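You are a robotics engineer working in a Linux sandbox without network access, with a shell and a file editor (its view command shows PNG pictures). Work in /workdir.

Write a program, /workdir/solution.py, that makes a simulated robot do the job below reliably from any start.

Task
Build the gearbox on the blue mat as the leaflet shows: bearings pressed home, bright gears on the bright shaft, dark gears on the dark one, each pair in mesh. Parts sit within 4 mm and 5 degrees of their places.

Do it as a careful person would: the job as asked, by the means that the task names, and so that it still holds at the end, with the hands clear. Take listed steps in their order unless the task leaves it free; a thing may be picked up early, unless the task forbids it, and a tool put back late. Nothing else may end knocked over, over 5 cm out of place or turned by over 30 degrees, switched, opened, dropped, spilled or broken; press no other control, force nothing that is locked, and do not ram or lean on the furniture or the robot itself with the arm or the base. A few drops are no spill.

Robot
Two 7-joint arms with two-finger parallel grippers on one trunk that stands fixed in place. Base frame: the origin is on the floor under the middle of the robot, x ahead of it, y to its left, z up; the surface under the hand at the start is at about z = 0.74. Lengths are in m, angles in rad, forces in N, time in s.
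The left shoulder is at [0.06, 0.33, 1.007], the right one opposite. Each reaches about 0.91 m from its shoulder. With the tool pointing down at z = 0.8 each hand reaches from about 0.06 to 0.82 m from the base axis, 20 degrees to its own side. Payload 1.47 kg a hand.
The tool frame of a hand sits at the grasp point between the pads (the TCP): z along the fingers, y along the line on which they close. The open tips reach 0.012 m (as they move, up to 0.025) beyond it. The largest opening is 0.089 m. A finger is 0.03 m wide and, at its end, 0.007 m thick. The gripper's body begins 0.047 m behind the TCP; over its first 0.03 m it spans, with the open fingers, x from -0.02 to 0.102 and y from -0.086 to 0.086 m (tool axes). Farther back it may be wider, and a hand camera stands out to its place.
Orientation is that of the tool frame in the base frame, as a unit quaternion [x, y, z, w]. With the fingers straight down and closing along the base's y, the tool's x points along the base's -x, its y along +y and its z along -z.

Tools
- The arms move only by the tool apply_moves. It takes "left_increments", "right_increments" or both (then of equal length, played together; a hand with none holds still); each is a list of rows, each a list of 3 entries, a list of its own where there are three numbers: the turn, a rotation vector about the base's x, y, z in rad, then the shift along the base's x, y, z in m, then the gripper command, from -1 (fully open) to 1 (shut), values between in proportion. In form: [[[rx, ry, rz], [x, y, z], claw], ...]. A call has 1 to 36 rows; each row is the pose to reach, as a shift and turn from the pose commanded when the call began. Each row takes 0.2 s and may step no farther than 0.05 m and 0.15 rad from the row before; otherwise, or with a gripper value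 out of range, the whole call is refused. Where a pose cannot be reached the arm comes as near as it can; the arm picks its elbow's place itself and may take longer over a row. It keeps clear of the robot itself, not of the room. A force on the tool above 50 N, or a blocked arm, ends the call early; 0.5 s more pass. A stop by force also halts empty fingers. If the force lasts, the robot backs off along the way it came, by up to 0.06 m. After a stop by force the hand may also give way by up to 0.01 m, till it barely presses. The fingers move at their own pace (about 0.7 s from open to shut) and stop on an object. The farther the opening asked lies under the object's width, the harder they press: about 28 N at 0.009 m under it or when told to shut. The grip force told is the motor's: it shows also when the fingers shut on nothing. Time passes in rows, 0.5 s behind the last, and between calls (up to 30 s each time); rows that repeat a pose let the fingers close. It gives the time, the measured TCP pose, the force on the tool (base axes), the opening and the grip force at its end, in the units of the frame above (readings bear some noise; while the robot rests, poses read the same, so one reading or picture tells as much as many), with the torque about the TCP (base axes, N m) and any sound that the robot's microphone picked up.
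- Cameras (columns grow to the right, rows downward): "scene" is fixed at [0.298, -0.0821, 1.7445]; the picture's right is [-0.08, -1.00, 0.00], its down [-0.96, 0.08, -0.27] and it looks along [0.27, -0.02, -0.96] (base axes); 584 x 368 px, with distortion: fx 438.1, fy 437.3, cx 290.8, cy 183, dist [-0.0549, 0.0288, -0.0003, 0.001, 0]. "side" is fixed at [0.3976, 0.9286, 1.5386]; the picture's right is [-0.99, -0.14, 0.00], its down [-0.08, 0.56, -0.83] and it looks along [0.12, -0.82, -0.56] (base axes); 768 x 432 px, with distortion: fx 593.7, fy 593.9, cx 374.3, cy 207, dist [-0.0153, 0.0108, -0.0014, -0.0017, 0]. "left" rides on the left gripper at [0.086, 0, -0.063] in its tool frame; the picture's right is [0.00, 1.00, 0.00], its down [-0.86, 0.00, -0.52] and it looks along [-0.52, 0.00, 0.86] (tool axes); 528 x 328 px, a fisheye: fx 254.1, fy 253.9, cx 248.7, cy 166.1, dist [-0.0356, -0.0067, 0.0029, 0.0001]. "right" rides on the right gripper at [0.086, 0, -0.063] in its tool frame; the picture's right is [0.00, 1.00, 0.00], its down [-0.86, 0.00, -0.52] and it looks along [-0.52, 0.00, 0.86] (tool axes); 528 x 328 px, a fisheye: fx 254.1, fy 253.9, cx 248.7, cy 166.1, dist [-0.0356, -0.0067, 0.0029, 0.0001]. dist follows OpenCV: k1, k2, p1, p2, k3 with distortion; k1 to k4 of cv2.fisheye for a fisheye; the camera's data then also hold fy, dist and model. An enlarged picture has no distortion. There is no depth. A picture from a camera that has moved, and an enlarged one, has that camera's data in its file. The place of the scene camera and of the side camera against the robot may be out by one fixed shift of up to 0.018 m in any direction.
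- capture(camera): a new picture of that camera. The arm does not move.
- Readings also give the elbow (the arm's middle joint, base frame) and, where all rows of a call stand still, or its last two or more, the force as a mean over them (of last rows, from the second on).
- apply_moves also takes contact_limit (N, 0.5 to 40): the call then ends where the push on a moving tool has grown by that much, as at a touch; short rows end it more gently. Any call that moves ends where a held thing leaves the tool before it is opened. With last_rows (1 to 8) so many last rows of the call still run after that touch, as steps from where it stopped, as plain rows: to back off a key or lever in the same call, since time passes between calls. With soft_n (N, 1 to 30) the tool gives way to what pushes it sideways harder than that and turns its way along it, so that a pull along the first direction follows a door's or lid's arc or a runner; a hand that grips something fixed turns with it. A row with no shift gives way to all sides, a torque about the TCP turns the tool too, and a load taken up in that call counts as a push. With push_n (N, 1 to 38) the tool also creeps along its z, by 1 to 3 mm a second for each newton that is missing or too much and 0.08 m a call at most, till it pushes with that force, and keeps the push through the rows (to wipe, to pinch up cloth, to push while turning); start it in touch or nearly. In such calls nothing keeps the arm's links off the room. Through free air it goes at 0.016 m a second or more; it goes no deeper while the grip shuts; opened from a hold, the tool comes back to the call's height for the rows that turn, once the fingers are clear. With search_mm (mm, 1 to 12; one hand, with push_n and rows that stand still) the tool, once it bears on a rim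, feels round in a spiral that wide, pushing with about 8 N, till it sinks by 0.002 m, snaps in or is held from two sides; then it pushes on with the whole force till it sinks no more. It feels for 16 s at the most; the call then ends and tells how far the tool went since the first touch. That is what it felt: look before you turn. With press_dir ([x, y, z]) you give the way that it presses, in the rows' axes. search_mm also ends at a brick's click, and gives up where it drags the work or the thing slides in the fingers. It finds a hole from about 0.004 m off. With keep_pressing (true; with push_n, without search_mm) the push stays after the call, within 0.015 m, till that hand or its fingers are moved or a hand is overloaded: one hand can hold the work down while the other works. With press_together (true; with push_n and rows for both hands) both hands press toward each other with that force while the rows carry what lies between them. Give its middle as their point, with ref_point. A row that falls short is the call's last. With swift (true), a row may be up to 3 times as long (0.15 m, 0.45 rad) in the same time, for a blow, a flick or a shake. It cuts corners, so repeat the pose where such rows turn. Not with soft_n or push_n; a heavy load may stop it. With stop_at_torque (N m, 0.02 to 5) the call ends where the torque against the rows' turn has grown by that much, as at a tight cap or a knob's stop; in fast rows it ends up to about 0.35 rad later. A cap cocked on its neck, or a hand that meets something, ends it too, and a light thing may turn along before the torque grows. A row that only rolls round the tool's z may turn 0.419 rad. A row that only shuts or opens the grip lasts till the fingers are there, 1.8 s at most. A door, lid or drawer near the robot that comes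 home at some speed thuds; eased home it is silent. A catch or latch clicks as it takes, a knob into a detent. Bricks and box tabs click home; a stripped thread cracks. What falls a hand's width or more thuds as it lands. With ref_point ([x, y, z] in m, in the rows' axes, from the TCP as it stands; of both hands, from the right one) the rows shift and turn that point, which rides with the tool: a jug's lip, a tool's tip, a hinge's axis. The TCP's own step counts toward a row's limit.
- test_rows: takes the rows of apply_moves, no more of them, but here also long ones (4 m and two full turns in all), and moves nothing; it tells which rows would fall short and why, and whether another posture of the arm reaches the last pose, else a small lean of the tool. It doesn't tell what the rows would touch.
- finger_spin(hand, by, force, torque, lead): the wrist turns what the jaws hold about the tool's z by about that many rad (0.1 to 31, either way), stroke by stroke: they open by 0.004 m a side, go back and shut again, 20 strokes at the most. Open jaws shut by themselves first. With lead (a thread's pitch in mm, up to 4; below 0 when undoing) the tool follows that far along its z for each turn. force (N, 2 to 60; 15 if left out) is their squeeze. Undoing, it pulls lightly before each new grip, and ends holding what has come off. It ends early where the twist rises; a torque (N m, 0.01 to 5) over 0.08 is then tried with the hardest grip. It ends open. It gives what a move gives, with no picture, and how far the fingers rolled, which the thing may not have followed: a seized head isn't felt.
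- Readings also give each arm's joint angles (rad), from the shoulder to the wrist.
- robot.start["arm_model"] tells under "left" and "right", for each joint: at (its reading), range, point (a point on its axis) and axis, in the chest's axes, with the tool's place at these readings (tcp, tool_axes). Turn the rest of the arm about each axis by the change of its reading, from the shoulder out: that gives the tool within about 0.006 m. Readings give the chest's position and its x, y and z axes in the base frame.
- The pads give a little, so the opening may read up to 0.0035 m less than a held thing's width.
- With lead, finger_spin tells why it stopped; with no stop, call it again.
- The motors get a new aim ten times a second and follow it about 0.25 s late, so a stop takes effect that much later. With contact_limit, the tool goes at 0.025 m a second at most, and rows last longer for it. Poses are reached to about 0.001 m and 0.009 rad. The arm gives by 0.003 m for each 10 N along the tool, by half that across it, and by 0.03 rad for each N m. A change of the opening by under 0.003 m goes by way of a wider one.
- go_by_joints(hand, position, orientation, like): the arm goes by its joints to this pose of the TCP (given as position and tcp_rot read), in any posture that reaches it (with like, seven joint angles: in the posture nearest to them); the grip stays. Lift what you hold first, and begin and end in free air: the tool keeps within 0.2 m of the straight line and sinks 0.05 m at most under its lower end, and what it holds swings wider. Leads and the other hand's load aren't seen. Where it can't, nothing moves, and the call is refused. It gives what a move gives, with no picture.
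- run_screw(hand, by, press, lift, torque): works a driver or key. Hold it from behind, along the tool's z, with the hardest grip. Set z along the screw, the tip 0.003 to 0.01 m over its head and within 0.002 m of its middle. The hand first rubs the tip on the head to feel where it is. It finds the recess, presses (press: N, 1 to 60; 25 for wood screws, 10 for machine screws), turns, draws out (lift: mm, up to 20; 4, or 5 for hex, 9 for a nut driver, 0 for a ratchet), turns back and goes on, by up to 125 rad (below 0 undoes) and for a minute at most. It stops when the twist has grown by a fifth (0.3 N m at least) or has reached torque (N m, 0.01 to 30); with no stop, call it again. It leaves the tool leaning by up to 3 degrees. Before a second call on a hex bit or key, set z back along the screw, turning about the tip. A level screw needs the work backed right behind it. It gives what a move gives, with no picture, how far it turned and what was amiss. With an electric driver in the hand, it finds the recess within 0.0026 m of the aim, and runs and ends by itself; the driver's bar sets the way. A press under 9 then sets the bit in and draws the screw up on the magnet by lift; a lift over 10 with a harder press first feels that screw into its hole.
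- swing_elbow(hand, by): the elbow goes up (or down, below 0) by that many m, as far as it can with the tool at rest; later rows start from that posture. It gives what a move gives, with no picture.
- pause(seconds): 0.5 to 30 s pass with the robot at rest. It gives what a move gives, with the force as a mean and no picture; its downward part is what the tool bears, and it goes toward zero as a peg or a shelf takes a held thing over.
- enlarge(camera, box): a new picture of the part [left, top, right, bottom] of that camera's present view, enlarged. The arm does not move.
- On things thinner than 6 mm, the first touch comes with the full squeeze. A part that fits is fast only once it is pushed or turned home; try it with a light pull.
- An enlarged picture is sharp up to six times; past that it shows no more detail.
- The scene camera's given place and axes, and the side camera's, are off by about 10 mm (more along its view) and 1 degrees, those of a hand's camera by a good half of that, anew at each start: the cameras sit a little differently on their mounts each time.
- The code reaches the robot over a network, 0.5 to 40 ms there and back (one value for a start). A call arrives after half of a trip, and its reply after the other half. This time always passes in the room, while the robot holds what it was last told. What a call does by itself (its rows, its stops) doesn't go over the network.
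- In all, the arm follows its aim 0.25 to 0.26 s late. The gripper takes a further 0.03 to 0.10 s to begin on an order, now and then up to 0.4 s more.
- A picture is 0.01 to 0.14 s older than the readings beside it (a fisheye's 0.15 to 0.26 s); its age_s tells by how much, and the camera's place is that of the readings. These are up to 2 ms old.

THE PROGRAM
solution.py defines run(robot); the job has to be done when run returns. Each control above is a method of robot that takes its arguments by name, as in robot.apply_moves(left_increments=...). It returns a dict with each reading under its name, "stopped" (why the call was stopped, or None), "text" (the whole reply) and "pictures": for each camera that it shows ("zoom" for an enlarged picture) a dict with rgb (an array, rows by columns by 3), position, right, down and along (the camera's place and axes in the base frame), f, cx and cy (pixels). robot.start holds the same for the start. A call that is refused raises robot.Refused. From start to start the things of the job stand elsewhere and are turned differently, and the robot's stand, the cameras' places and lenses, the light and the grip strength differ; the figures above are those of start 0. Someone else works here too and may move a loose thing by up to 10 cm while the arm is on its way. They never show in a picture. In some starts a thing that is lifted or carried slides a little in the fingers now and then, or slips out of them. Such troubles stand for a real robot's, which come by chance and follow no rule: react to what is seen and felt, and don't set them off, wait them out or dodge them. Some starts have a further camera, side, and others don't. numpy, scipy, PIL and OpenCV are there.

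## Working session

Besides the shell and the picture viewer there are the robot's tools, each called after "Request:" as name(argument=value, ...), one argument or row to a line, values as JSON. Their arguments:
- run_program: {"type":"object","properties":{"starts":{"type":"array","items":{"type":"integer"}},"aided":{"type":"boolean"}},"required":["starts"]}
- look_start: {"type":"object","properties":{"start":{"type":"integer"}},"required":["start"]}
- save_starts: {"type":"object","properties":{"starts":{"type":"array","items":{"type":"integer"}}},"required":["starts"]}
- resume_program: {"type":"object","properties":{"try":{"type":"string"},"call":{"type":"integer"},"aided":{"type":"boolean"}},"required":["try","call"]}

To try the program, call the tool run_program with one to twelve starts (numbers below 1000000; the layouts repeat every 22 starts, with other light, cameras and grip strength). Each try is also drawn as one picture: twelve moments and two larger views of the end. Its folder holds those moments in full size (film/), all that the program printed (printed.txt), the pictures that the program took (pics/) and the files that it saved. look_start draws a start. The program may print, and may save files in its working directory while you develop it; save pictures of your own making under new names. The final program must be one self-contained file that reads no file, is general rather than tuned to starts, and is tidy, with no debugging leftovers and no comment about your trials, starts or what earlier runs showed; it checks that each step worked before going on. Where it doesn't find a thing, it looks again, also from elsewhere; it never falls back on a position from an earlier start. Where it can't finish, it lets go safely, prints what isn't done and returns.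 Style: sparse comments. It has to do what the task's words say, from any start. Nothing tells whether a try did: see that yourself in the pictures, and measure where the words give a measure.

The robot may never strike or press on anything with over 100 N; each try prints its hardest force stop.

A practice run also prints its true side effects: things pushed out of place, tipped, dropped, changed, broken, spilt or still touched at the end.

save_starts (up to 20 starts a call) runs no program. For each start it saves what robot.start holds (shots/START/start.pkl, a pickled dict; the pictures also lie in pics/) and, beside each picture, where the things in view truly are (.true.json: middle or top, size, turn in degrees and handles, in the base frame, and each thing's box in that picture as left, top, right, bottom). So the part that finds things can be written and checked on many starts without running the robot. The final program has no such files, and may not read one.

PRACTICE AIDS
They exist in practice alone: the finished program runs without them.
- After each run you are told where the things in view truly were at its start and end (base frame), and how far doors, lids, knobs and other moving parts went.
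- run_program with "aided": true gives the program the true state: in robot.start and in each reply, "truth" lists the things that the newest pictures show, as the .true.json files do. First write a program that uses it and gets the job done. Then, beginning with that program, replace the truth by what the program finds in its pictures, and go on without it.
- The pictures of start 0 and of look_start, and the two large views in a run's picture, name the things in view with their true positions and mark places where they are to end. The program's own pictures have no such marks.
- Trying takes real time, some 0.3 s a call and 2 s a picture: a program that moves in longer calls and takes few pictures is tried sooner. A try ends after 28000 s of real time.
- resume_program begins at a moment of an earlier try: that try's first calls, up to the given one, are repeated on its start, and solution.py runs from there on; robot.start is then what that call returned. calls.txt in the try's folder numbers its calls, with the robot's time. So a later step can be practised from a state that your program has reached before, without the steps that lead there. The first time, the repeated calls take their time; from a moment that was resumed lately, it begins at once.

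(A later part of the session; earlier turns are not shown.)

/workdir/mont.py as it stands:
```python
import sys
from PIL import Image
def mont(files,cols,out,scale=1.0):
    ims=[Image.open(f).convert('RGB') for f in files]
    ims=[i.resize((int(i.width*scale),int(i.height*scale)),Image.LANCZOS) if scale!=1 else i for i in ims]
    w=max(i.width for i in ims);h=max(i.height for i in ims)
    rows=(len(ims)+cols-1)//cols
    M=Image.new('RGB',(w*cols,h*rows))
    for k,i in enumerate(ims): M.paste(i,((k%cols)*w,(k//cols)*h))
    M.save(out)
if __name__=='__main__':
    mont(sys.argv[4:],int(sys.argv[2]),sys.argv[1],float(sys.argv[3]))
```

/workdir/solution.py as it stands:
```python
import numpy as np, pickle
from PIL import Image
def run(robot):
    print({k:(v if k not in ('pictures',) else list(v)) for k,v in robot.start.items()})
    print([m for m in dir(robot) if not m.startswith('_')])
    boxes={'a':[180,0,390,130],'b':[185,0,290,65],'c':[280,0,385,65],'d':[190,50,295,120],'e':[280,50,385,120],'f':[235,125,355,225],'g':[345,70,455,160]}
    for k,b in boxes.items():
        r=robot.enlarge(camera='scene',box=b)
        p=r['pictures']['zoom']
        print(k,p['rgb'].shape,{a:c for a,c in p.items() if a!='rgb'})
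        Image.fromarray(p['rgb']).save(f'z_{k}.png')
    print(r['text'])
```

View /workdir/tmp/m.png

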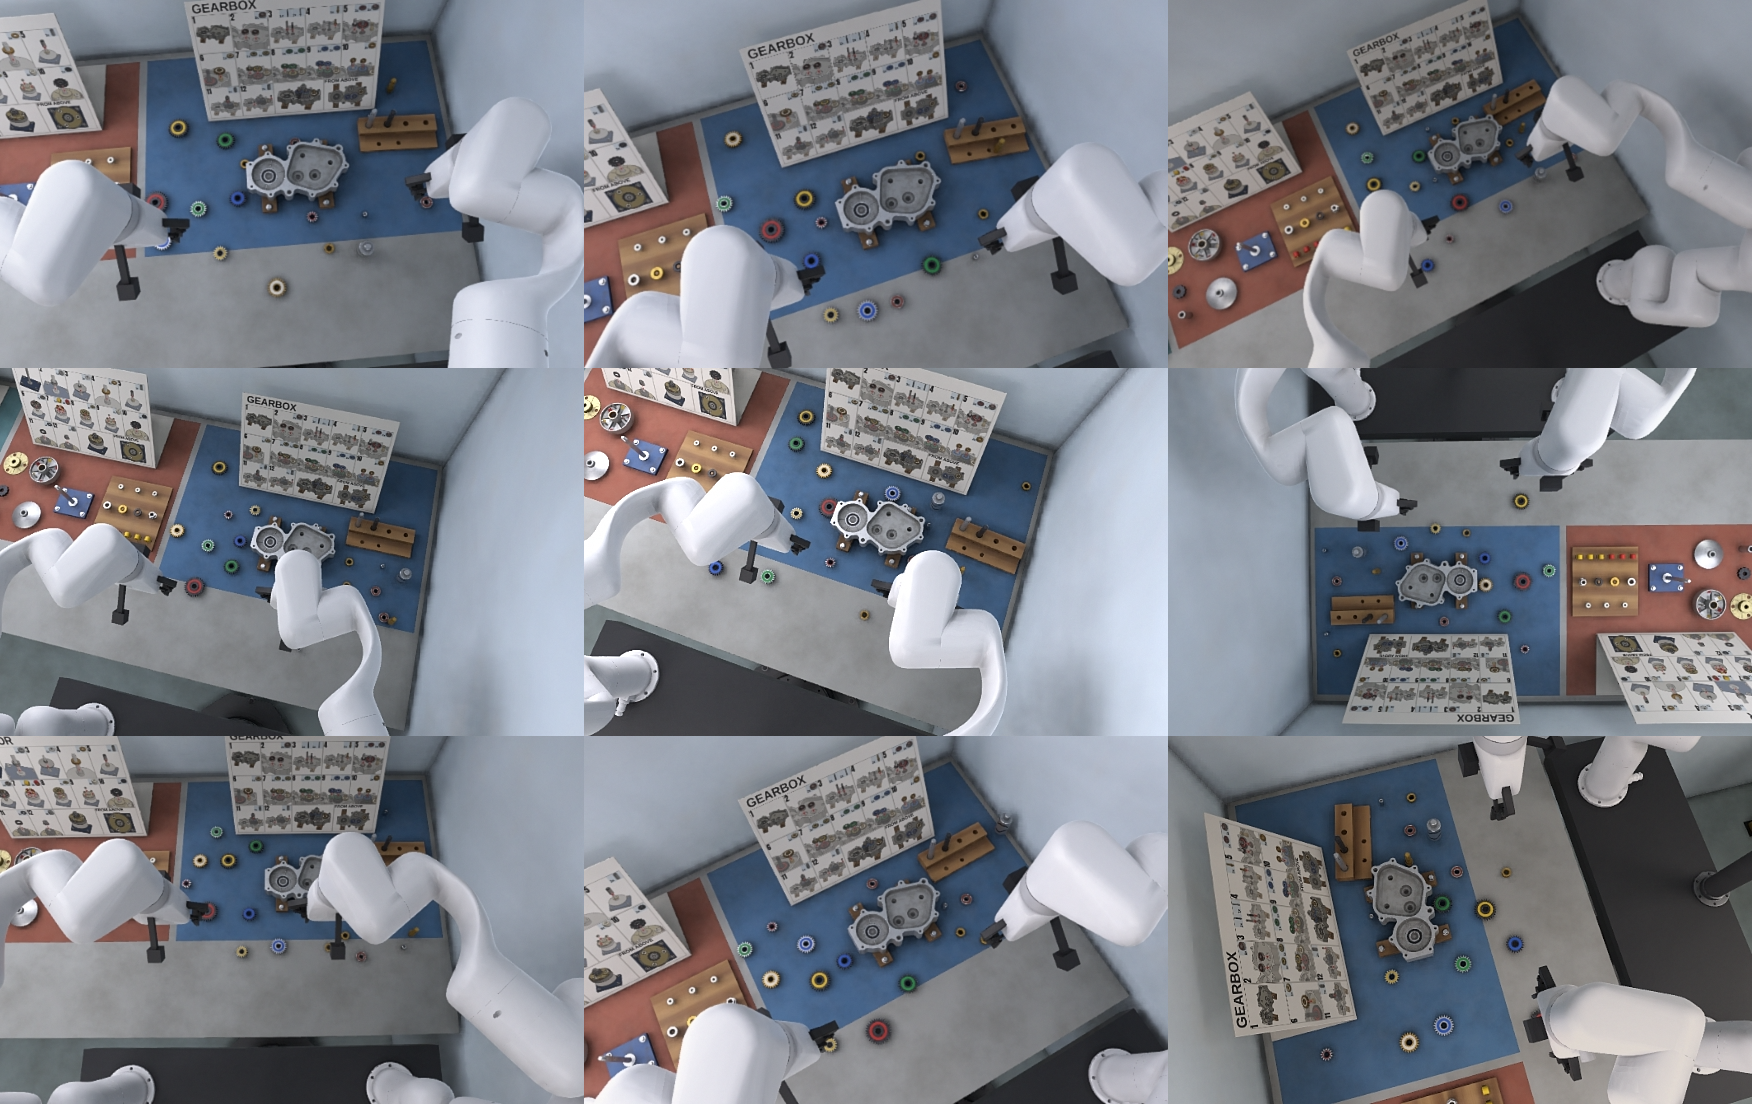

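```bash
cd /workdir; cat > lib0.py <<'EOF'
import numpy as np, pickle, time, math
from PIL import Image
from scipy.spatial.transform import Rotation as Rot
DOWN=np.diag([-1.,1.,-1.])
def rz(a): return Rot.from_rotvec([0,0,a]).as_matrix()
def rv(v): return Rot.from_rotvec(v).as_matrix()
class B:
    def __init__(s,robot):
        s.r=robot; s.last=robot.start; s.g={'left':-1,'right':-1}; s.log=[]
    def pose(s,h):
        return np.array(s.last[h+'_position']), Rot.from_quat(s.last[h+'_tcp_rot']).as_matrix()
    def move(s,h,p=None,R=None,g=None,step=0.04,hold=0,**kw):
        p0,R0=s.pose(h)
        d=np.zeros(3) if p is None else np.array(p)-p0
        w=np.zeros(3) if R is None else Rot.from_matrix(R@R0.T).as_rotvec()
        if g is not None: s.g[h]=g
        n=max(1,math.ceil(np.linalg.norm(d)/step),math.ceil(np.linalg.norm(w)/0.14))
        rows=[[list(w*(i+1)/n),list(d*(i+1)/n),s.g[h]] for i in range(n)]
        rows+= [rows[-1]]*hold
        t=time.time()
        s.last=s.r.apply_moves(**{h+'_increments':rows},**kw)
        p1,R1=s.pose(h)
        print('move',h,'t',s.last['time'],'pos',p1,'err',np.round(p1-p0-d,4),'rot',np.round(Rot.from_matrix(R1@(rv(w)@R0).T).as_rotvec(),4),'F',s.last[h+'_ft_force'],'w',s.last[h+'_grip_width'],s.last[h+'_grasp_force'],s.last['stopped'],list(s.last.get('pictures',{})),'%.1fs'%(time.time()-t))
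        return s.last
    def snap(s,cam,box=None,tag=''):
        t=time.time()
        r=s.r.capture(camera=cam) if box is None else s.r.enlarge(camera=cam,box=box)
        p=dict(r['pictures'][cam if box is None else 'zoom'])
        e={'tag':tag,'cam':cam,'box':box,'pic':p,'pose':{h:s.pose(h) for h in ('left','right')},'w':{h:s.last[h+'_grip_width'] for h in ('left','right')}}
        s.log.append(e)
        print('snap',len(s.log)-1,tag,cam,box,p['rgb'].shape,p['f'],p['cx'],p['cy'],p['position'],p['along'],'%.1fs'%(time.time()-t))
        return p
    def save(s): pickle.dump(s.log,open('log.pkl','wb'))
EOF
cat > e1.py <<'EOF'
def run(robot):
    b=B(robot)
    r=b.move('left',[0.35,0.40,1.05])
    print(r['text'], r.keys())
    b.move('right',[0.62,-0.12,0.98])
    b.snap('right')
    r=robot.enlarge(camera='right',box=[150,0,350,124]); print(r['text'],r.keys(),{k:v for k,v in r['pictures']['zoom'].items() if k!='rgb'})
    b.snap('right',[100,20,400,206])
    # camera looking straight down
    Rc=rv([0,0.542,0])@DOWN
    b.move('right',[0.6,-0.11,0.95],Rc)
    b.snap('right')
    b.snap('right',[100,74,400,260])
    b.move('right',[0.6,-0.11,0.89],Rc)
    b.snap('right')
    b.snap('right',[100,74,400,260])
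    b.snap('right',[90,100,250,200])
    b.snap('right',[240,100,400,200])
    b.move('right',[0.55,-0.11,0.92],DOWN,g=1,hold=5)
    b.snap('right')
    b.snap('right',[170,190,330,290])
    b.snap('side',[300,100,450,250])
    b.move('right',g=0,hold=5)
    b.snap('right')
    b.snap('side',[300,100,450,250])
    print(robot.test_rows(right_increments=[[[0,0,0],[0.3,0,0],0]])['text'])
    b.save()
EOF
cat lib0.py e1.py > solution.py
```

```text
(no output)
```

Request:
run_program(
  starts=[0],
)

```text
start 0: the program ran to its end; ended at 14 s after 21 calls; force stops 0; side effects: none; picture: runs/003_start0/film.png
truly, at the start (base frame, m): long bright shaft middle [0.724, -0.315, 0.796], turned -92.0 degrees; dark shaft middle [0.722, -0.361, 0.791], turned -92.0 degrees; short yellow-plated spindle middle [0.824, -0.385, 0.771], turned -159.0 degrees; shift drum middle [0.421, -0.263, 0.782], turned 140.0 degrees; bronze thrust collar middle [0.656, -0.006, 0.744], turned 32.0 degrees; bronze thrust collar middle [0.435, -0.187, 0.744], turned -73.0 degrees; hollow dowel middle [0.505, -0.277, 0.75], turned 101.0 degrees; bright red-ringed gear middle [0.511, -0.155, 0.746], turned 157.0 degrees; dark red-ringed gear middle [0.576, 0.212, 0.746], turned 47.0 degrees; bright yellow-ringed gear middle [0.444, 0.063, 0.746], turned 79.0 degrees; dark yellow-ringed gear middle [0.765, 0.156, 0.746], turned 63.0 degrees; bright green-ringed gear middle [0.552, 0.11, 0.746], turned 88.0 degrees; dark green-ringed gear middle [0.722, 0.039, 0.746], turned -107.0 degrees; bright blue-ringed gear middle [0.483, 0.196, 0.746], turned 162.0 degrees; dark blue-ringed gear middle [0.571, 0.016, 0.746], turned -3.0 degrees; white-ringed kick pinion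 middle [0.356, -0.061, 0.746], turned 1.0 degrees
truly, at the end (base frame, m): long bright shaft middle [0.724, -0.315, 0.796], turned -92.0 degrees; dark shaft middle [0.722, -0.361, 0.791], turned -92.0 degrees; short yellow-plated spindle middle [0.824, -0.385, 0.771], turned -159.0 degrees; shift drum middle [0.421, -0.263, 0.782], turned 140.0 degrees; bronze thrust collar middle [0.656, -0.006, 0.744], turned 32.0 degrees; hollow dowel middle [0.752, -0.324, 0.75], turned 87.0 degrees; bronze thrust collar middle [0.435, -0.187, 0.744], turned -73.0 degrees; hollow dowel middle [0.505, -0.277, 0.75], turned 101.0 degrees; bright red-ringed gear middle [0.511, -0.155, 0.746], turned 157.0 degrees; dark red-ringed gear middle [0.576, 0.212, 0.746], turned 47.0 degrees; bright yellow-ringed gear middle [0.444, 0.063, 0.746], turned 79.0 degrees; dark yellow-ringed gear middle [0.765, 0.156, 0.746], turned 63.0 degrees; bright green-ringed gear middle [0.552, 0.11, 0.746], turned 88.0 degrees; dark green-ringed gear middle [0.722, 0.039, 0.746], turned -107.0 degrees; bright blue-ringed gear middle [0.483, 0.196, 0.746], turned 162.0 degrees; dark blue-ringed gear middle [0.571, 0.016, 0.746], turned -3.0 degrees
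', '2.03 times; it has an f, cx and cy of its own', 'pictures']) {'position': array([ 0.5332, -0.1195,  1.0445]), 'right': array([-4.e-04,  1.e+00, -0.e+00]), 'down': array([8.566e-01, 3.000e-04, 5.160e-01]), 'along': array([ 5.160e-01,  1.000e-04, -8.566e-01]), 'f': 515.9, 'cx': 259.8, 'cy': 527.0, 'age_s': 0.235}
snap 1  right [100, 20, 400, 206] (528, 528, 3) 325.1 260.6 363.1 [ 0.5332 -0.1195  1.0445] [ 5.160e-01  1.000e-04 -8.566e-01] 0.7s
move right t 7.0 pos [ 0.6086 -0.1138  0.9623] err [ 0.0086 -0.0038  0.0123] rot [-0.0019 -0.2288  0.0005] F [0.1, 0.3, 0.8] w 0.0887 0.1 None [] 1.2s
snap 2  right None (328, 528, 3) 254.1 248.7 166.1 [ 0.5461 -0.113   1.049 ] [ 0.226  -0.0014 -0.9741] 0.9s
snap 3  right [100, 74, 400, 260] (528, 528, 3) 362.3 260.7 262.1 [ 0.5462 -0.1133  1.049 ] [ 0.2258 -0.0014 -0.9742] 0.8s
move right t 8.1 pos [ 0.6046 -0.1121  0.9504] err [ 0.0046 -0.0021  0.0604] rot [ 0.0027 -0.1943  0.0096] F [0.0, 0.1, 0.0] w 0.0887 0.0 None [] 0.9s
snap 4  right None (328, 528, 3) 254.1 248.7 166.1 [ 0.5451 -0.1118  1.0389] [ 0.1933  0.0032 -0.9811] 0.8s
snap 5  right [100, 74, 400, 260] (528, 528, 3) 362.3 260.7 262.1 [ 0.5453 -0.1117  1.0388] [ 0.1932  0.0032 -0.9811] 0.8s
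snap 6  right [90, 100, 250, 200] (528, 528, 3) 689.6 524.1 318.3 [ 0.5454 -0.1116  1.0387] [ 0.193   0.0032 -0.9812] 0.8s
snap 7  right [240, 100, 400, 200] (528, 528, 3) 706.5 24.8 318.7 [ 0.5454 -0.1117  1.0387] [ 0.1928  0.0033 -0.9812] 0.8s
move right t 11.1 pos [ 0.5511 -0.1093  0.9187] err [ 0.0011  0.0007 -0.0013] rot [-0.002  0.006 -0.004] F [0.6, -0.4, -0.3] w 0.0001 22.0 None [] 2.9s
snap 8  right None (328, 528, 3) 254.1 248.7 166.1 [ 0.4652 -0.1084  0.9821] [ 0.5115 -0.0031 -0.8593] 1.1s
snap 9  right [170, 190, 330, 290] (528, 528, 3) 729.5 259.1 24.6 [ 0.4652 -0.1084  0.9821] [ 0.5115 -0.0031 -0.8593] 0.8s
snap 10  side [300, 100, 450, 250] (435, 768, 3) 1721.8 381.7 310.3 [0.3976 0.9286 1.5386] [ 0.1174 -0.8175 -0.5639] 0.8s
move right t 13.6 pos [ 0.5511 -0.1093  0.9186] err [ 0.      0.     -0.0001] rot [0. 0. 0.] F [-1.0, -0.3, 0.6] w 0.0442 0.0 None [] 1.3s
snap 11  right None (328, 528, 3) 254.1 248.7 166.1 [ 0.4652 -0.1084  0.9821] [ 0.5116 -0.0031 -0.8593] 0.8s
snap 12  side [300, 100, 450, 250] (435, 768, 3) 1721.8 381.7 310.3 [0.3976 0.9286 1.5386] [ 0.1174 -0.8175 -0.5639] 0.8s
right hand would fall short: row 1 (row 1: joint 7 at its end (1 is at the shoulder); short by 0.151 m and 0.0 rad; no clear posture reaches the last pose from here)
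```

```bash
cd /workdir; head -c 2500 runs/003_start0/printed.txt; ls runs/003_start0/pics; cd runs/003_start0/pics; python3 ../../../mont.py ../../../tmp/m.png 3 1.1 $(ls *.png | grep -v ^000 | head -9)
```

```text
move left t 2.7 pos [0.3513 0.4002 1.0493] err [ 0.0013  0.0002 -0.0007] rot [0. 0. 0.] F [0.6, -0.3, 1.0] w 0.0888 0.0 None [] 2.1s
time: 2.7
left_position: [0.3513, 0.4002, 1.0493]
left_tcp_rot: [0.0, 1.0, 0.0, 0.0]
left_ft_force: [0.6, -0.3, 1.0]
left_torque: [-0.01, -0.03, -0.02]
left_grip_width: 0.0888
left_grasp_force: 0.0
left_joint angles: [0.888, -0.942, -0.712, 2.311, -0.557, 1.627, -2.758]
left_elbow: [-0.0495, 0.5172, 1.2132]
right_position: [0.4844, -0.3738, 1.017]
right_tcp_rot: [0.0, 1.0, 0.0, 0.0]
right_ft_force: [-0.1, 0.0, 0.6]
right_torque: [0.0, 0.0, 0.02]
right_grip_width: 0.0887
right_grasp_force: 0.0
right_joint angles: [-1.269, -0.365, 1.021, 2.07, 0.323, 1.283, 2.77]
right_elbow: [0.0776, -0.2413, 1.2924]
left joints allow a turn about the tool's z of: [1.222, -6.283]
chest position: [0.0001, -0.0001, 1.0069]
chest axes: [[1.0, 0.0, 0.0], [0.0, 1.0, 0.0], [0.0, 0.0, 1.0]] dict_keys(['stopped', 'text', 'time', 'left_position', 'left_tcp_rot', 'left_ft_force', 'left_torque', 'left_grip_width', 'left_grasp_force', 'left_joint angles', 'left_elbow', 'right_position', 'right_tcp_rot', 'right_ft_force', 'right_torque', 'right_grip_width', 'right_grasp_force', 'right_joint angles', 'right_elbow', "left joints allow a turn about the tool's z of", 'chest position', 'chest axes', 'pictures'])
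move right t 5.6 pos [ 0.6195 -0.1201  0.9814] err [-0.0005 -0.0001  0.0014] rot [0. 0. 0.] F [0.4, 0.0, 0.3] w 0.0887 0.0 None [] 1.7s
snap 0  right None (328, 528, 3) 254.1 248.7 166.1 [ 0.5332 -0.1195  1.0445] [ 5.160e-01  1.000e-04 -8.566e-01] 1.1s
2.03 times; it has an f, cx and cy of its own dict_keys(['stopped', 'text', '2.03 times; it has an f, cx and cy of its own', 'pictures']) {'position': array([ 0.5332, -0.1195,  1.0445]), 'right': array([-4.e-04,  1.e+00, -0.e+00]), 'down': array([8.566e-01, 3.000e-04, 5.160e-01]), 'along': array([ 5.160e-01,  1.000e-04, -8.566e-01]), 'f': 515.9, 'cx': 259.8, 'cy': 527.0, 'age_s': 0.235}
snap 1  right [100, 20, 400, 206] (528, 528, 3) 325.1 260.6 363.1 [ 0.5332 -0.1195  1.0445] [ 5.160e-01  1.000e-04 -8.566e-01] 0.7s
move right t 7.0 pos [ 0.6086 -0.1138  0.9623] err [ 0.0086 -0.0038  0.0123] rot [-0.0019 -0.2288  0.0005] F [0.1, 0.3, 0.8] w 0.0887 0.1 None [] 1.2s
snap 2  right None (328, 528, 3) 254.1 248.7 166.1 [ 0.5461 -0.113   1.049 ] [ 0.226  -0.0014 -0.9741] 0.9s
snap 3  right [100, 74, 400, 260] (528, 528, 3) 362.3 260.7 262.1 [ 0.5462 -0.1133  1.049 ] [ 0.2258 -0.0014 -0.9742] 0.8s
move right t 8000_left.json
000_left.png
000_right.json
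000_right.png
000_scene.json
000_scene.png
000_side.json
000_side.png
004_right.json
004_right.png
005_zoom.json
005_zoom.png
006_zoom.json
006_zoom.png
008_right.json
008_right.png
009_zoom.json
009_zoom.png
011_right.json
011_right.png
012_zoom.json
012_zoom.png
013_zoom.json
013_zoom.png
014_zoom.json
014_zoom.png
017_right.json
017_right.png
018_zoom.json
018_zoom.png
019_zoom.json
019_zoom.png
021_right.json
021_right.png
022_zoom.json
022_zoom.png
```

View /workdir/tmp/m.png

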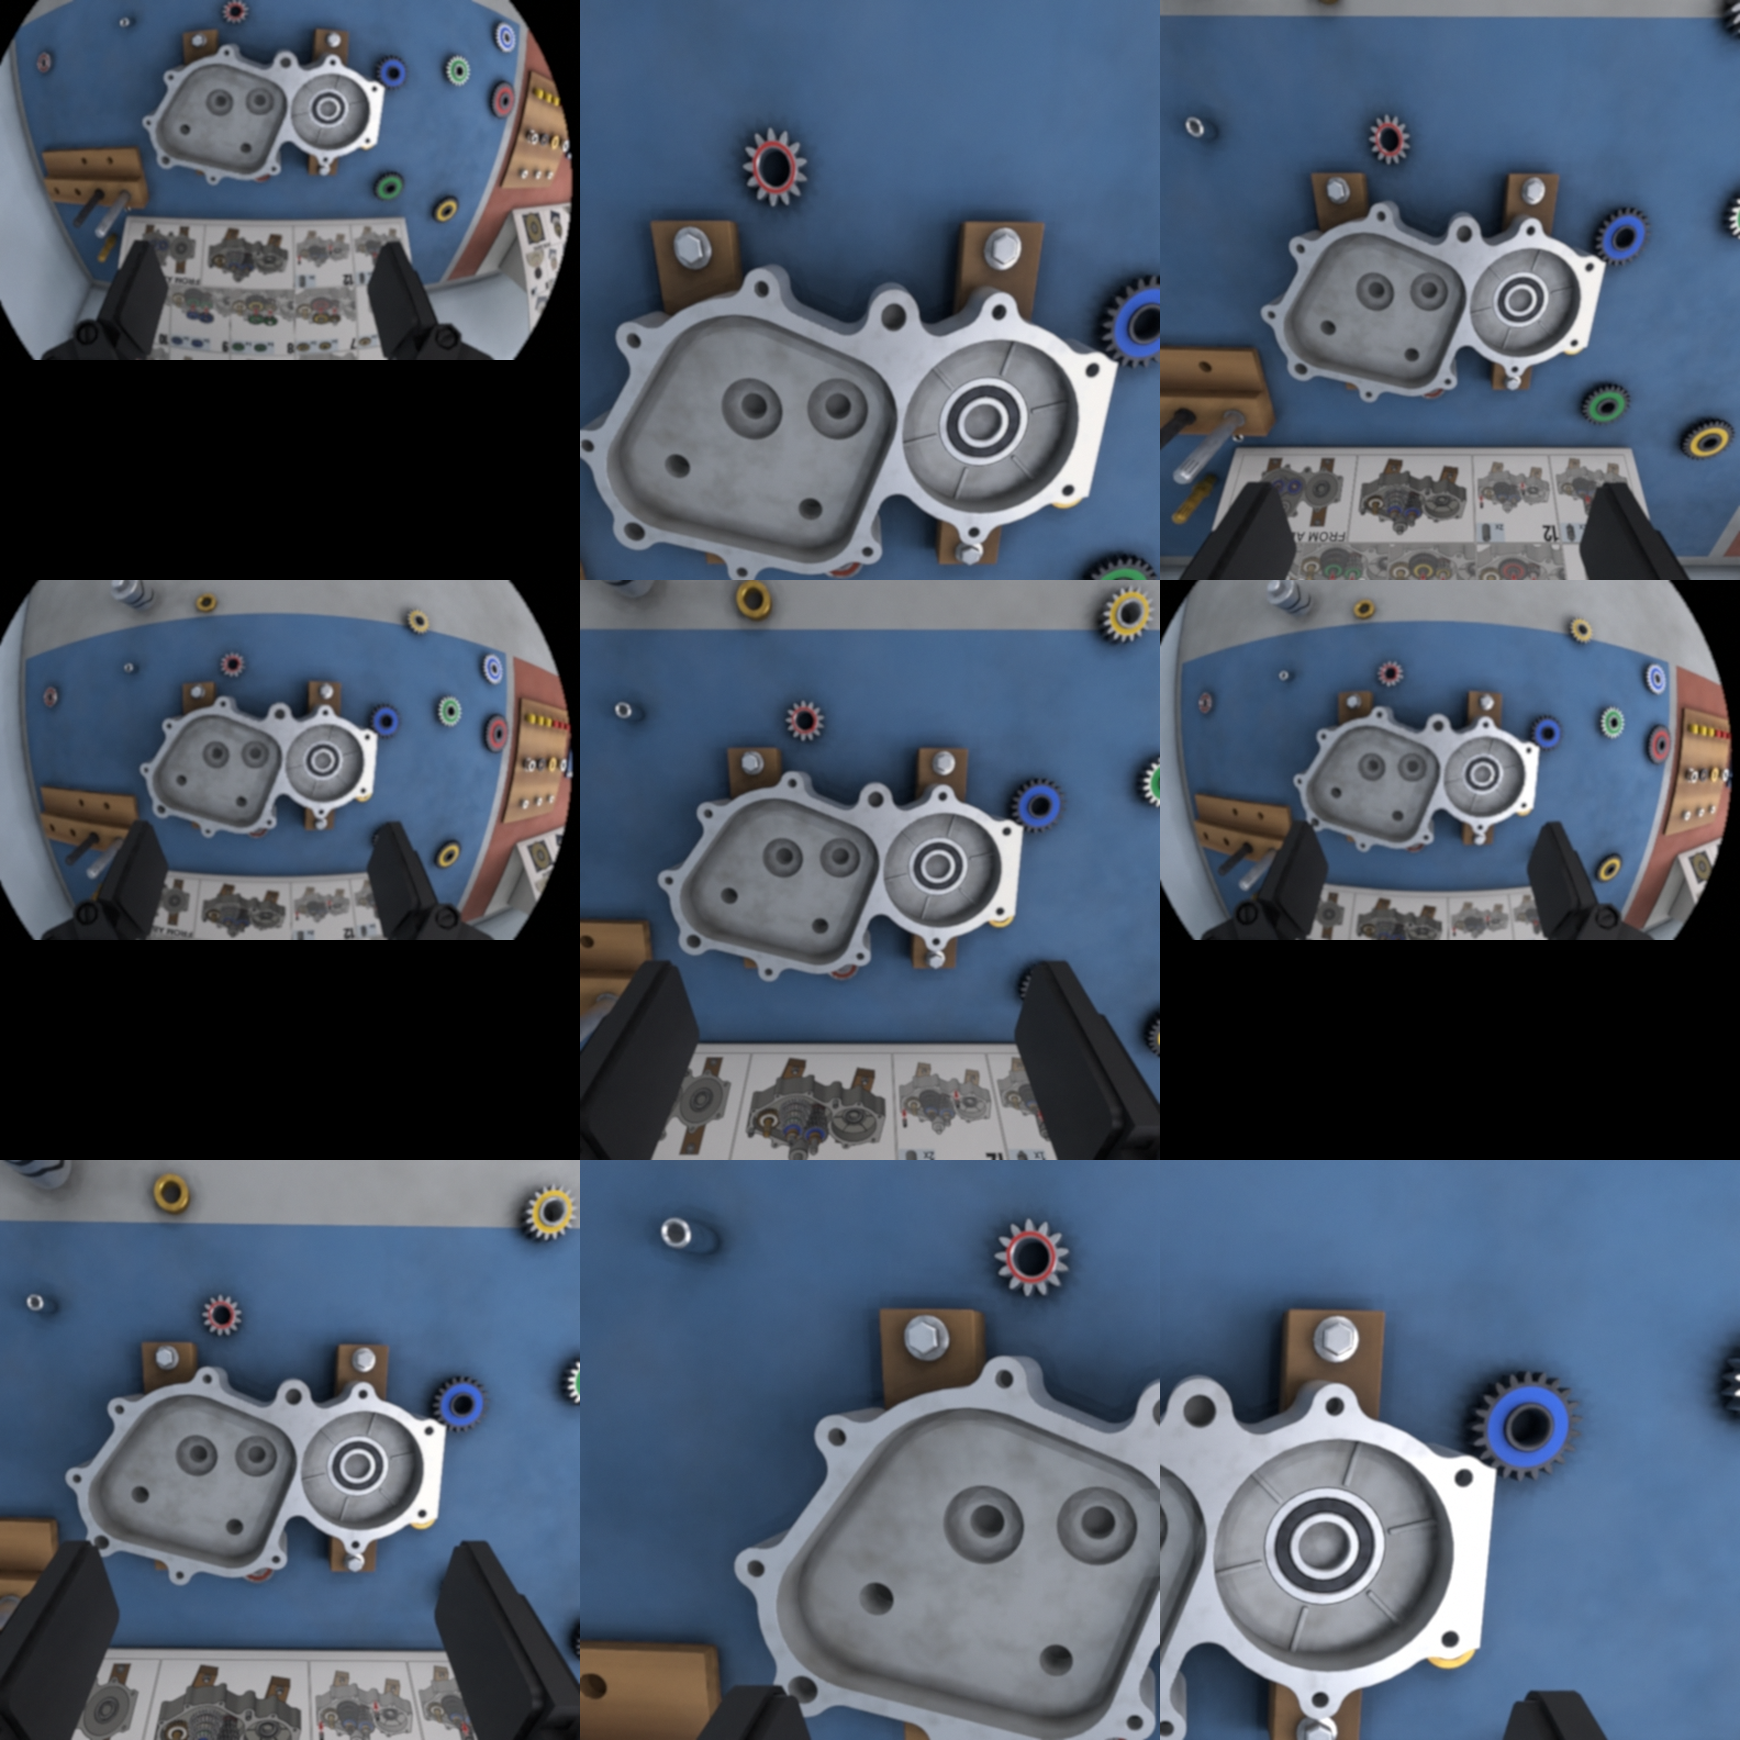

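```bash
cd /workdir; cd runs/003_start0/pics; python3 ../../../mont.py ../../../tmp/m.png 3 0.8 $(ls *.png | grep -v ^000 | tail -5)
```

```text
(no output)
```

View /workdir/tmp/m.png

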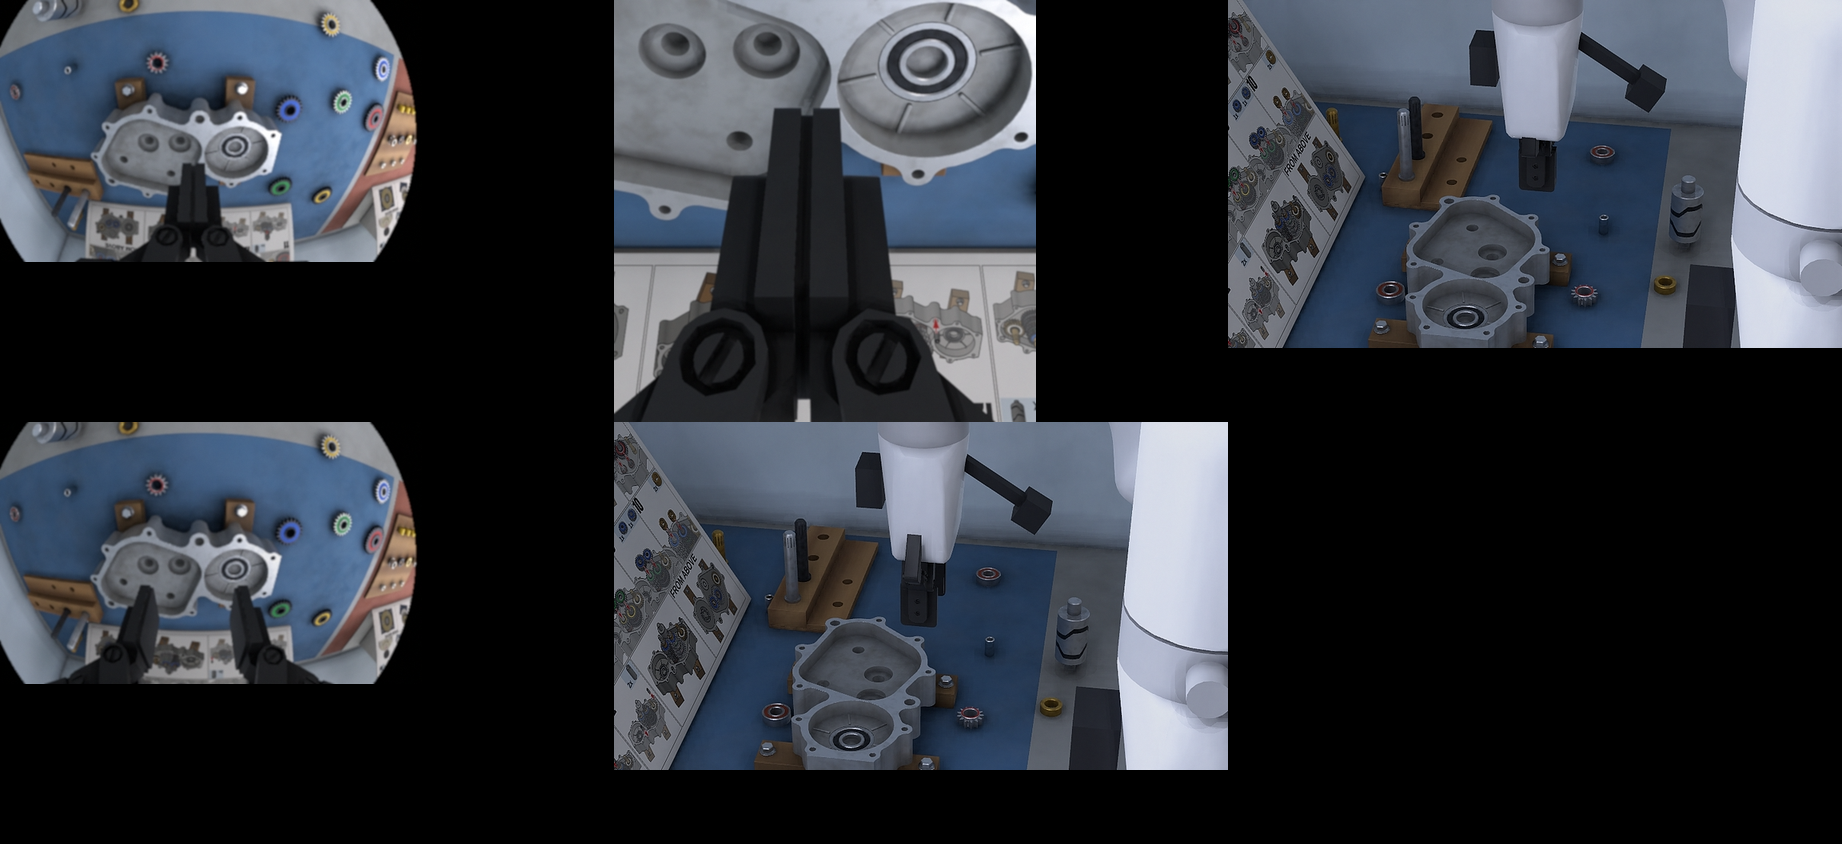

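```bash
cd /workdir; cat > dev.py <<'EOF'
import numpy as np, cv2, pickle, json, glob
from PIL import Image
def project(p,P):
    P=np.asarray(P,float); d=P-np.array(p['position'])
    x=d@np.array(p['right']);y=d@np.array(p['down']);z=d@np.array(p['along'])
    fy=p.get('fy',p['f']); m=p.get('model')
    if m=='fisheye':
        r=np.hypot(x,y)+1e-12; t=np.arctan2(r,z); k=p['dist']
        td=t*(1+k[0]*t**2+k[1]*t**4+k[2]*t**6+k[3]*t**8); a=x/r*td;b=y/r*td
    else:
        a=x/z;b=y/z
        if m=='radial':
            k1,k2,p1,p2,k3=p['dist']; r2=a*a+b*b; s=1+k1*r2+k2*r2**2+k3*r2**3
            a,b=a*s+2*p1*a*b+p2*(r2+2*a*a), b*s+p1*(r2+2*b*b)+2*p2*a*b
    return np.stack([p['f']*a+p['cx'],fy*b+p['cy']],-1)
def top(p,x0,x1,y0,y1,z,res):
    xs=np.arange(x1,x0,-res);ys=np.arange(y1,y0,-res)
    X,Y=np.meshgrid(xs,ys,indexing='ij')
    uv=project(p,np.stack([X,Y,np.full_like(X,z)],-1)).astype(np.float32)
    return cv2.remap(p['rgb'],uv[...,0],uv[...,1],cv2.INTER_CUBIC)
def grid(ims,cols,out='tmp/m.png'):
    h=max(i.shape[0] for i in ims);w=max(i.shape[1] for i in ims);rows=(len(ims)+cols-1)//cols
    M=np.zeros((h*rows,w*cols,3),np.uint8)
    for k,i in enumerate(ims):
        if i.ndim==2:i=np.dstack([i]*3)
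        M[k//cols*h:k//cols*h+i.shape[0],k%cols*w:k%cols*w+i.shape[1]]=i
    Image.fromarray(M).save(out if out.startswith('/') else '/workdir/'+out)
EOF
python3 - <<'EOF'
from dev import *
ims=[]
for s in range(1,10):
    st=pickle.load(open(f'shots/{s}/start.pkl','rb'))
    im=top(st['pictures']['scene'],0.25,1.05,-0.6,0.4,0.74,0.002)
    for x in np.arange(0.3,1.05,0.1):
        for y in np.arange(-0.5,0.4,0.1):
            cv2.circle(im,(int(round((0.4-y)/0.002)),int(round((1.05-x)/0.002))),1,(255,255,0),-1)
    ims.append(im)
grid(ims,3)
EOF
```

```text
(no output)
```

View /workdir/tmp/m.png

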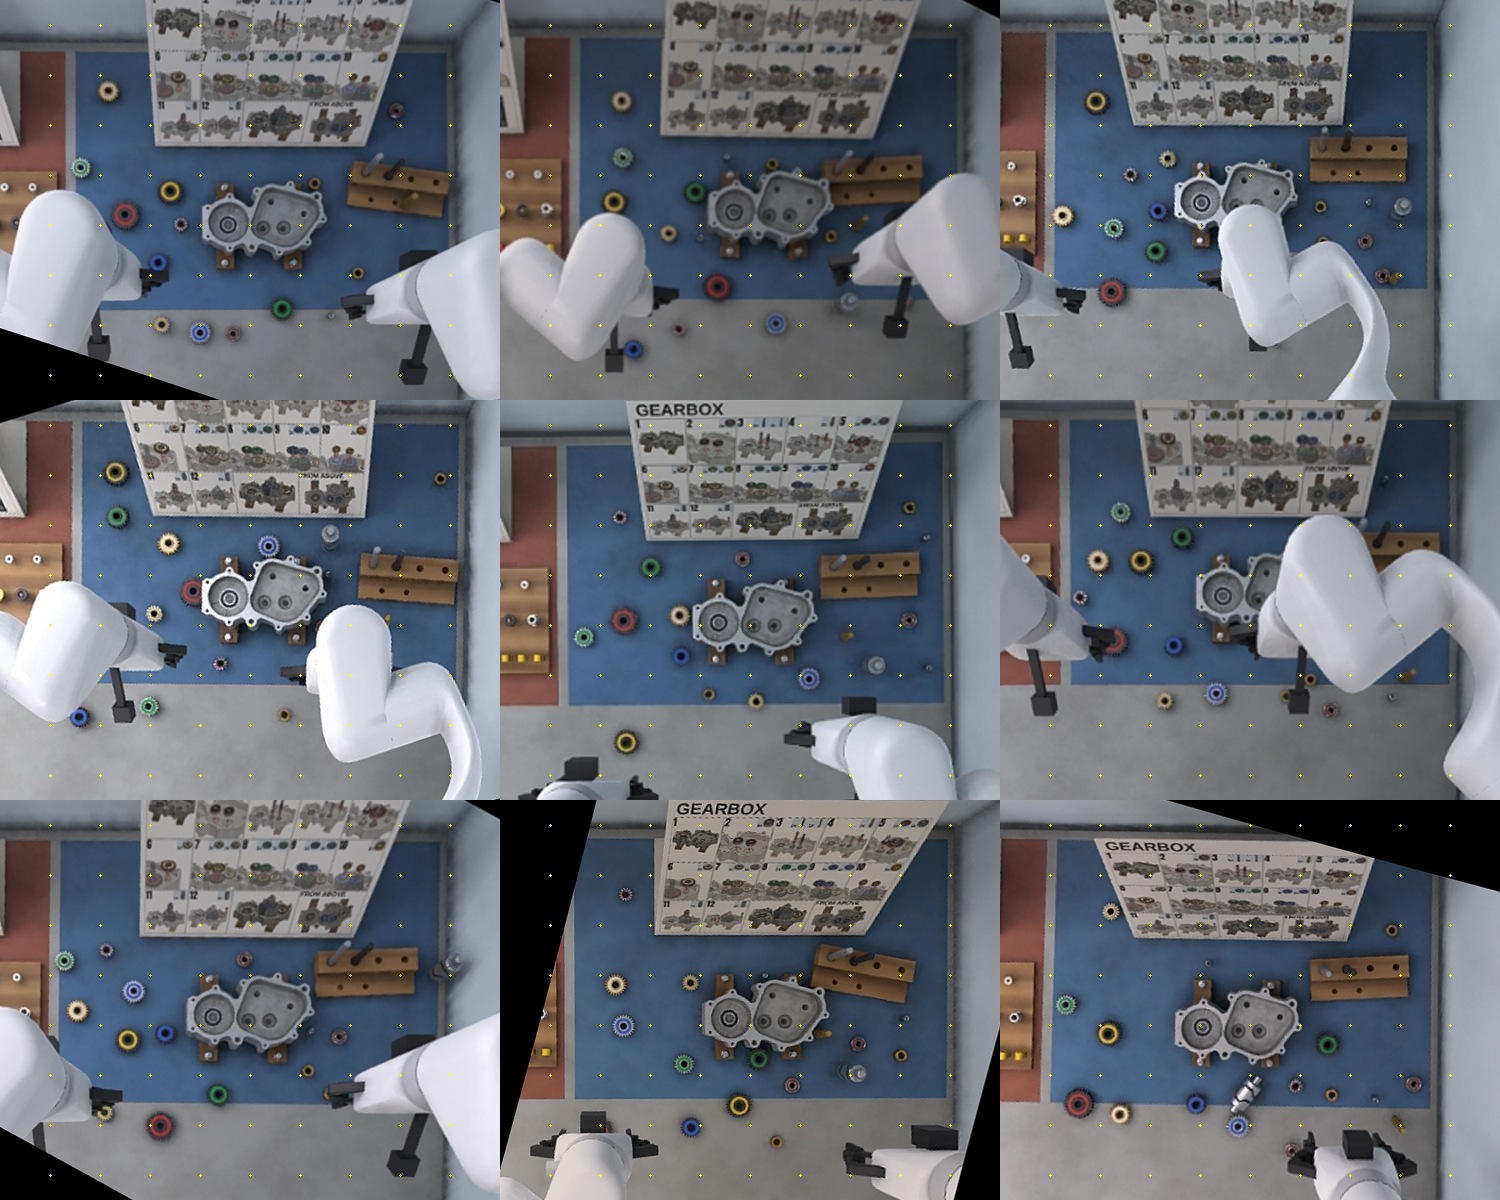

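Request:
save_starts(
  starts=[10,11,12,13,14,15,16,17,18,19,20,21],
)

```text
shots/10: start.pkl, pics/000_scene.true.json, pics/000_right.true.json, pics/000_left.true.json, pics/000_side.true.json
shots/11: start.pkl, pics/000_scene.true.json, pics/000_right.true.json, pics/000_left.true.json, pics/000_side.true.json
shots/12: start.pkl, pics/000_scene.true.json, pics/000_right.true.json, pics/000_left.true.json, pics/000_side.true.json
shots/13: start.pkl, pics/000_scene.true.json, pics/000_right.true.json, pics/000_left.true.json, pics/000_side.true.json
shots/14: start.pkl, pics/000_scene.true.json, pics/000_right.true.json, pics/000_left.true.json, pics/000_side.true.json
shots/15: start.pkl, pics/000_scene.true.json, pics/000_right.true.json, pics/000_left.true.json, pics/000_side.true.json
shots/16: start.pkl, pics/000_scene.true.json, pics/000_right.true.json, pics/000_left.true.json, pics/000_side.true.json
shots/17: start.pkl, pics/000_scene.true.json, pics/000_right.true.json, pics/000_left.true.json, pics/000_side.true.json
shots/18: start.pkl, pics/000_scene.true.json, pics/000_right.true.json, pics/000_left.true.json, pics/000_side.true.json
shots/19: start.pkl, pics/000_scene.true.json, pics/000_right.true.json, pics/000_left.true.json, pics/000_side.true.json
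shots/20: start.pkl, pics/000_scene.true.json, pics/000_right.true.json, pics/000_left.true.json, pics/000_side.true.json
shots/21: start.pkl, pics/000_scene.true.json, pics/000_right.true.json, pics/000_left.true.json, pics/000_side.true.json
```

```bash
cd /workdir; python3 - <<'EOF'
from dev import *
ims=[]
for s in range(22):
    st=pickle.load(open(f'shots/{s}/start.pkl','rb'))
    T={}
    for f in glob.glob(f'shots/{s}/pics/*.true.json'):
        for t in json.load(open(f))['things']:
            T[(t['name'],tuple(t['centre']))]=t
    odd=[(k,T[k]['tilt'],T[k]['size'],T[k]['foot_top_z']) for k in T if T[k]['tilt']!=0 or (abs(T[k]['foot_top_z'][0]-0.74)>0.001 and 'shaft' not in k[0]) or ('shaft' in k[0] and abs(T[k]['foot_top_z'][0]-0.745)>0.001)]
    far=[(k[0][:12],k[1][:2]) for k in T if min(np.hypot(k[1][0]-0.06,k[1][1]-0.33),np.hypot(k[1][0]-0.06,k[1][1]+0.33))>0.72]
    print(s,len(st['pictures']),len(T),odd,'FAR',far)
    if s>=10:
        im=top(st['pictures']['scene'],0.28,1.0,-0.55,0.35,0.74,0.002)
        ims.append(im)
grid(ims,4)
EOF
```

```text
0 4 16 [] FAR [('short yellow', (0.824, -0.385)), ('dark yellow-', (0.765, 0.156)), ('dark green-r', (0.722, 0.039))]
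1 4 16 [(('short yellow-plated spindle', (0.655, -0.412, 0.781)), 0, [0.018, 0.018, 0.062], [0.75, 0.811])] FAR [('white-ringed', (0.885, 0.173))]
2 4 16 [] FAR [('hollow dowel', (0.726, -0.051))]
3 4 16 [] FAR [('bright yello', (0.758, 0.06)), ('dark yellow-', (0.874, 0.205))]
4 4 16 [] FAR [('bronze thrus', (0.858, -0.473)), ('dark yellow-', (0.865, 0.17)), ('dark green-r', (0.779, 0.167))]
5 4 16 [] FAR [('bronze thrus', (0.837, -0.392)), ('bright red-r', (0.823, 0.182))]
6 4 16 [] FAR [('bright green', (0.784, 0.138)), ('dark green-r', (0.736, 0.019))]
7 4 16 [] FAR []
8 4 16 [] FAR [('bright red-r', (0.856, 0.137))]
9 4 16 [(('shift drum', (0.478, -0.097, 0.756)), 90, [0.032, 0.031, 0.084], [0.735, 0.777])] FAR [('bronze thrus', (0.801, -0.379)), ('hollow dowel', (0.73, -0.018)), ('bright yello', (0.828, 0.177))]
10 4 16 [] FAR [('bronze thrus', (0.9, -0.394)), ('dark green-r', (0.852, 0.134))]
11 4 16 [] FAR []
12 4 16 [] FAR [('hollow dowel', (0.828, -0.424))]
13 4 16 [] FAR [('bronze thrus', (0.828, -0.418))]
14 4 16 [(('short yellow-plated spindle', (0.668, -0.422, 0.781)), 0, [0.018, 0.018, 0.062], [0.75, 0.811])] FAR [('bright yello', (0.717, 0.023)), ('dark yellow-', (0.786, 0.23))]
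15 4 16 [] FAR [('long bright ', (0.788, -0.205)), ('dark shaft', (0.787, -0.251))]
16 4 16 [] FAR [('bright red-r', (0.722, 0.028))]
17 4 16 [] FAR [('hollow dowel', (0.783, -0.395))]
18 4 16 [] FAR [('dark blue-ri', (0.715, 0.014))]
19 4 16 [] FAR [('hollow dowel', (0.787, -0.528))]
20 4 16 [] FAR [('bronze thrus', (0.886, -0.412)), ('bright yello', (0.794, 0.198))]
21 4 16 [] FAR [('short yellow', (0.827, -0.38)), ('hollow dowel', (0.886, -0.421)), ('hollow dowel', (0.823, -0.437))]
```

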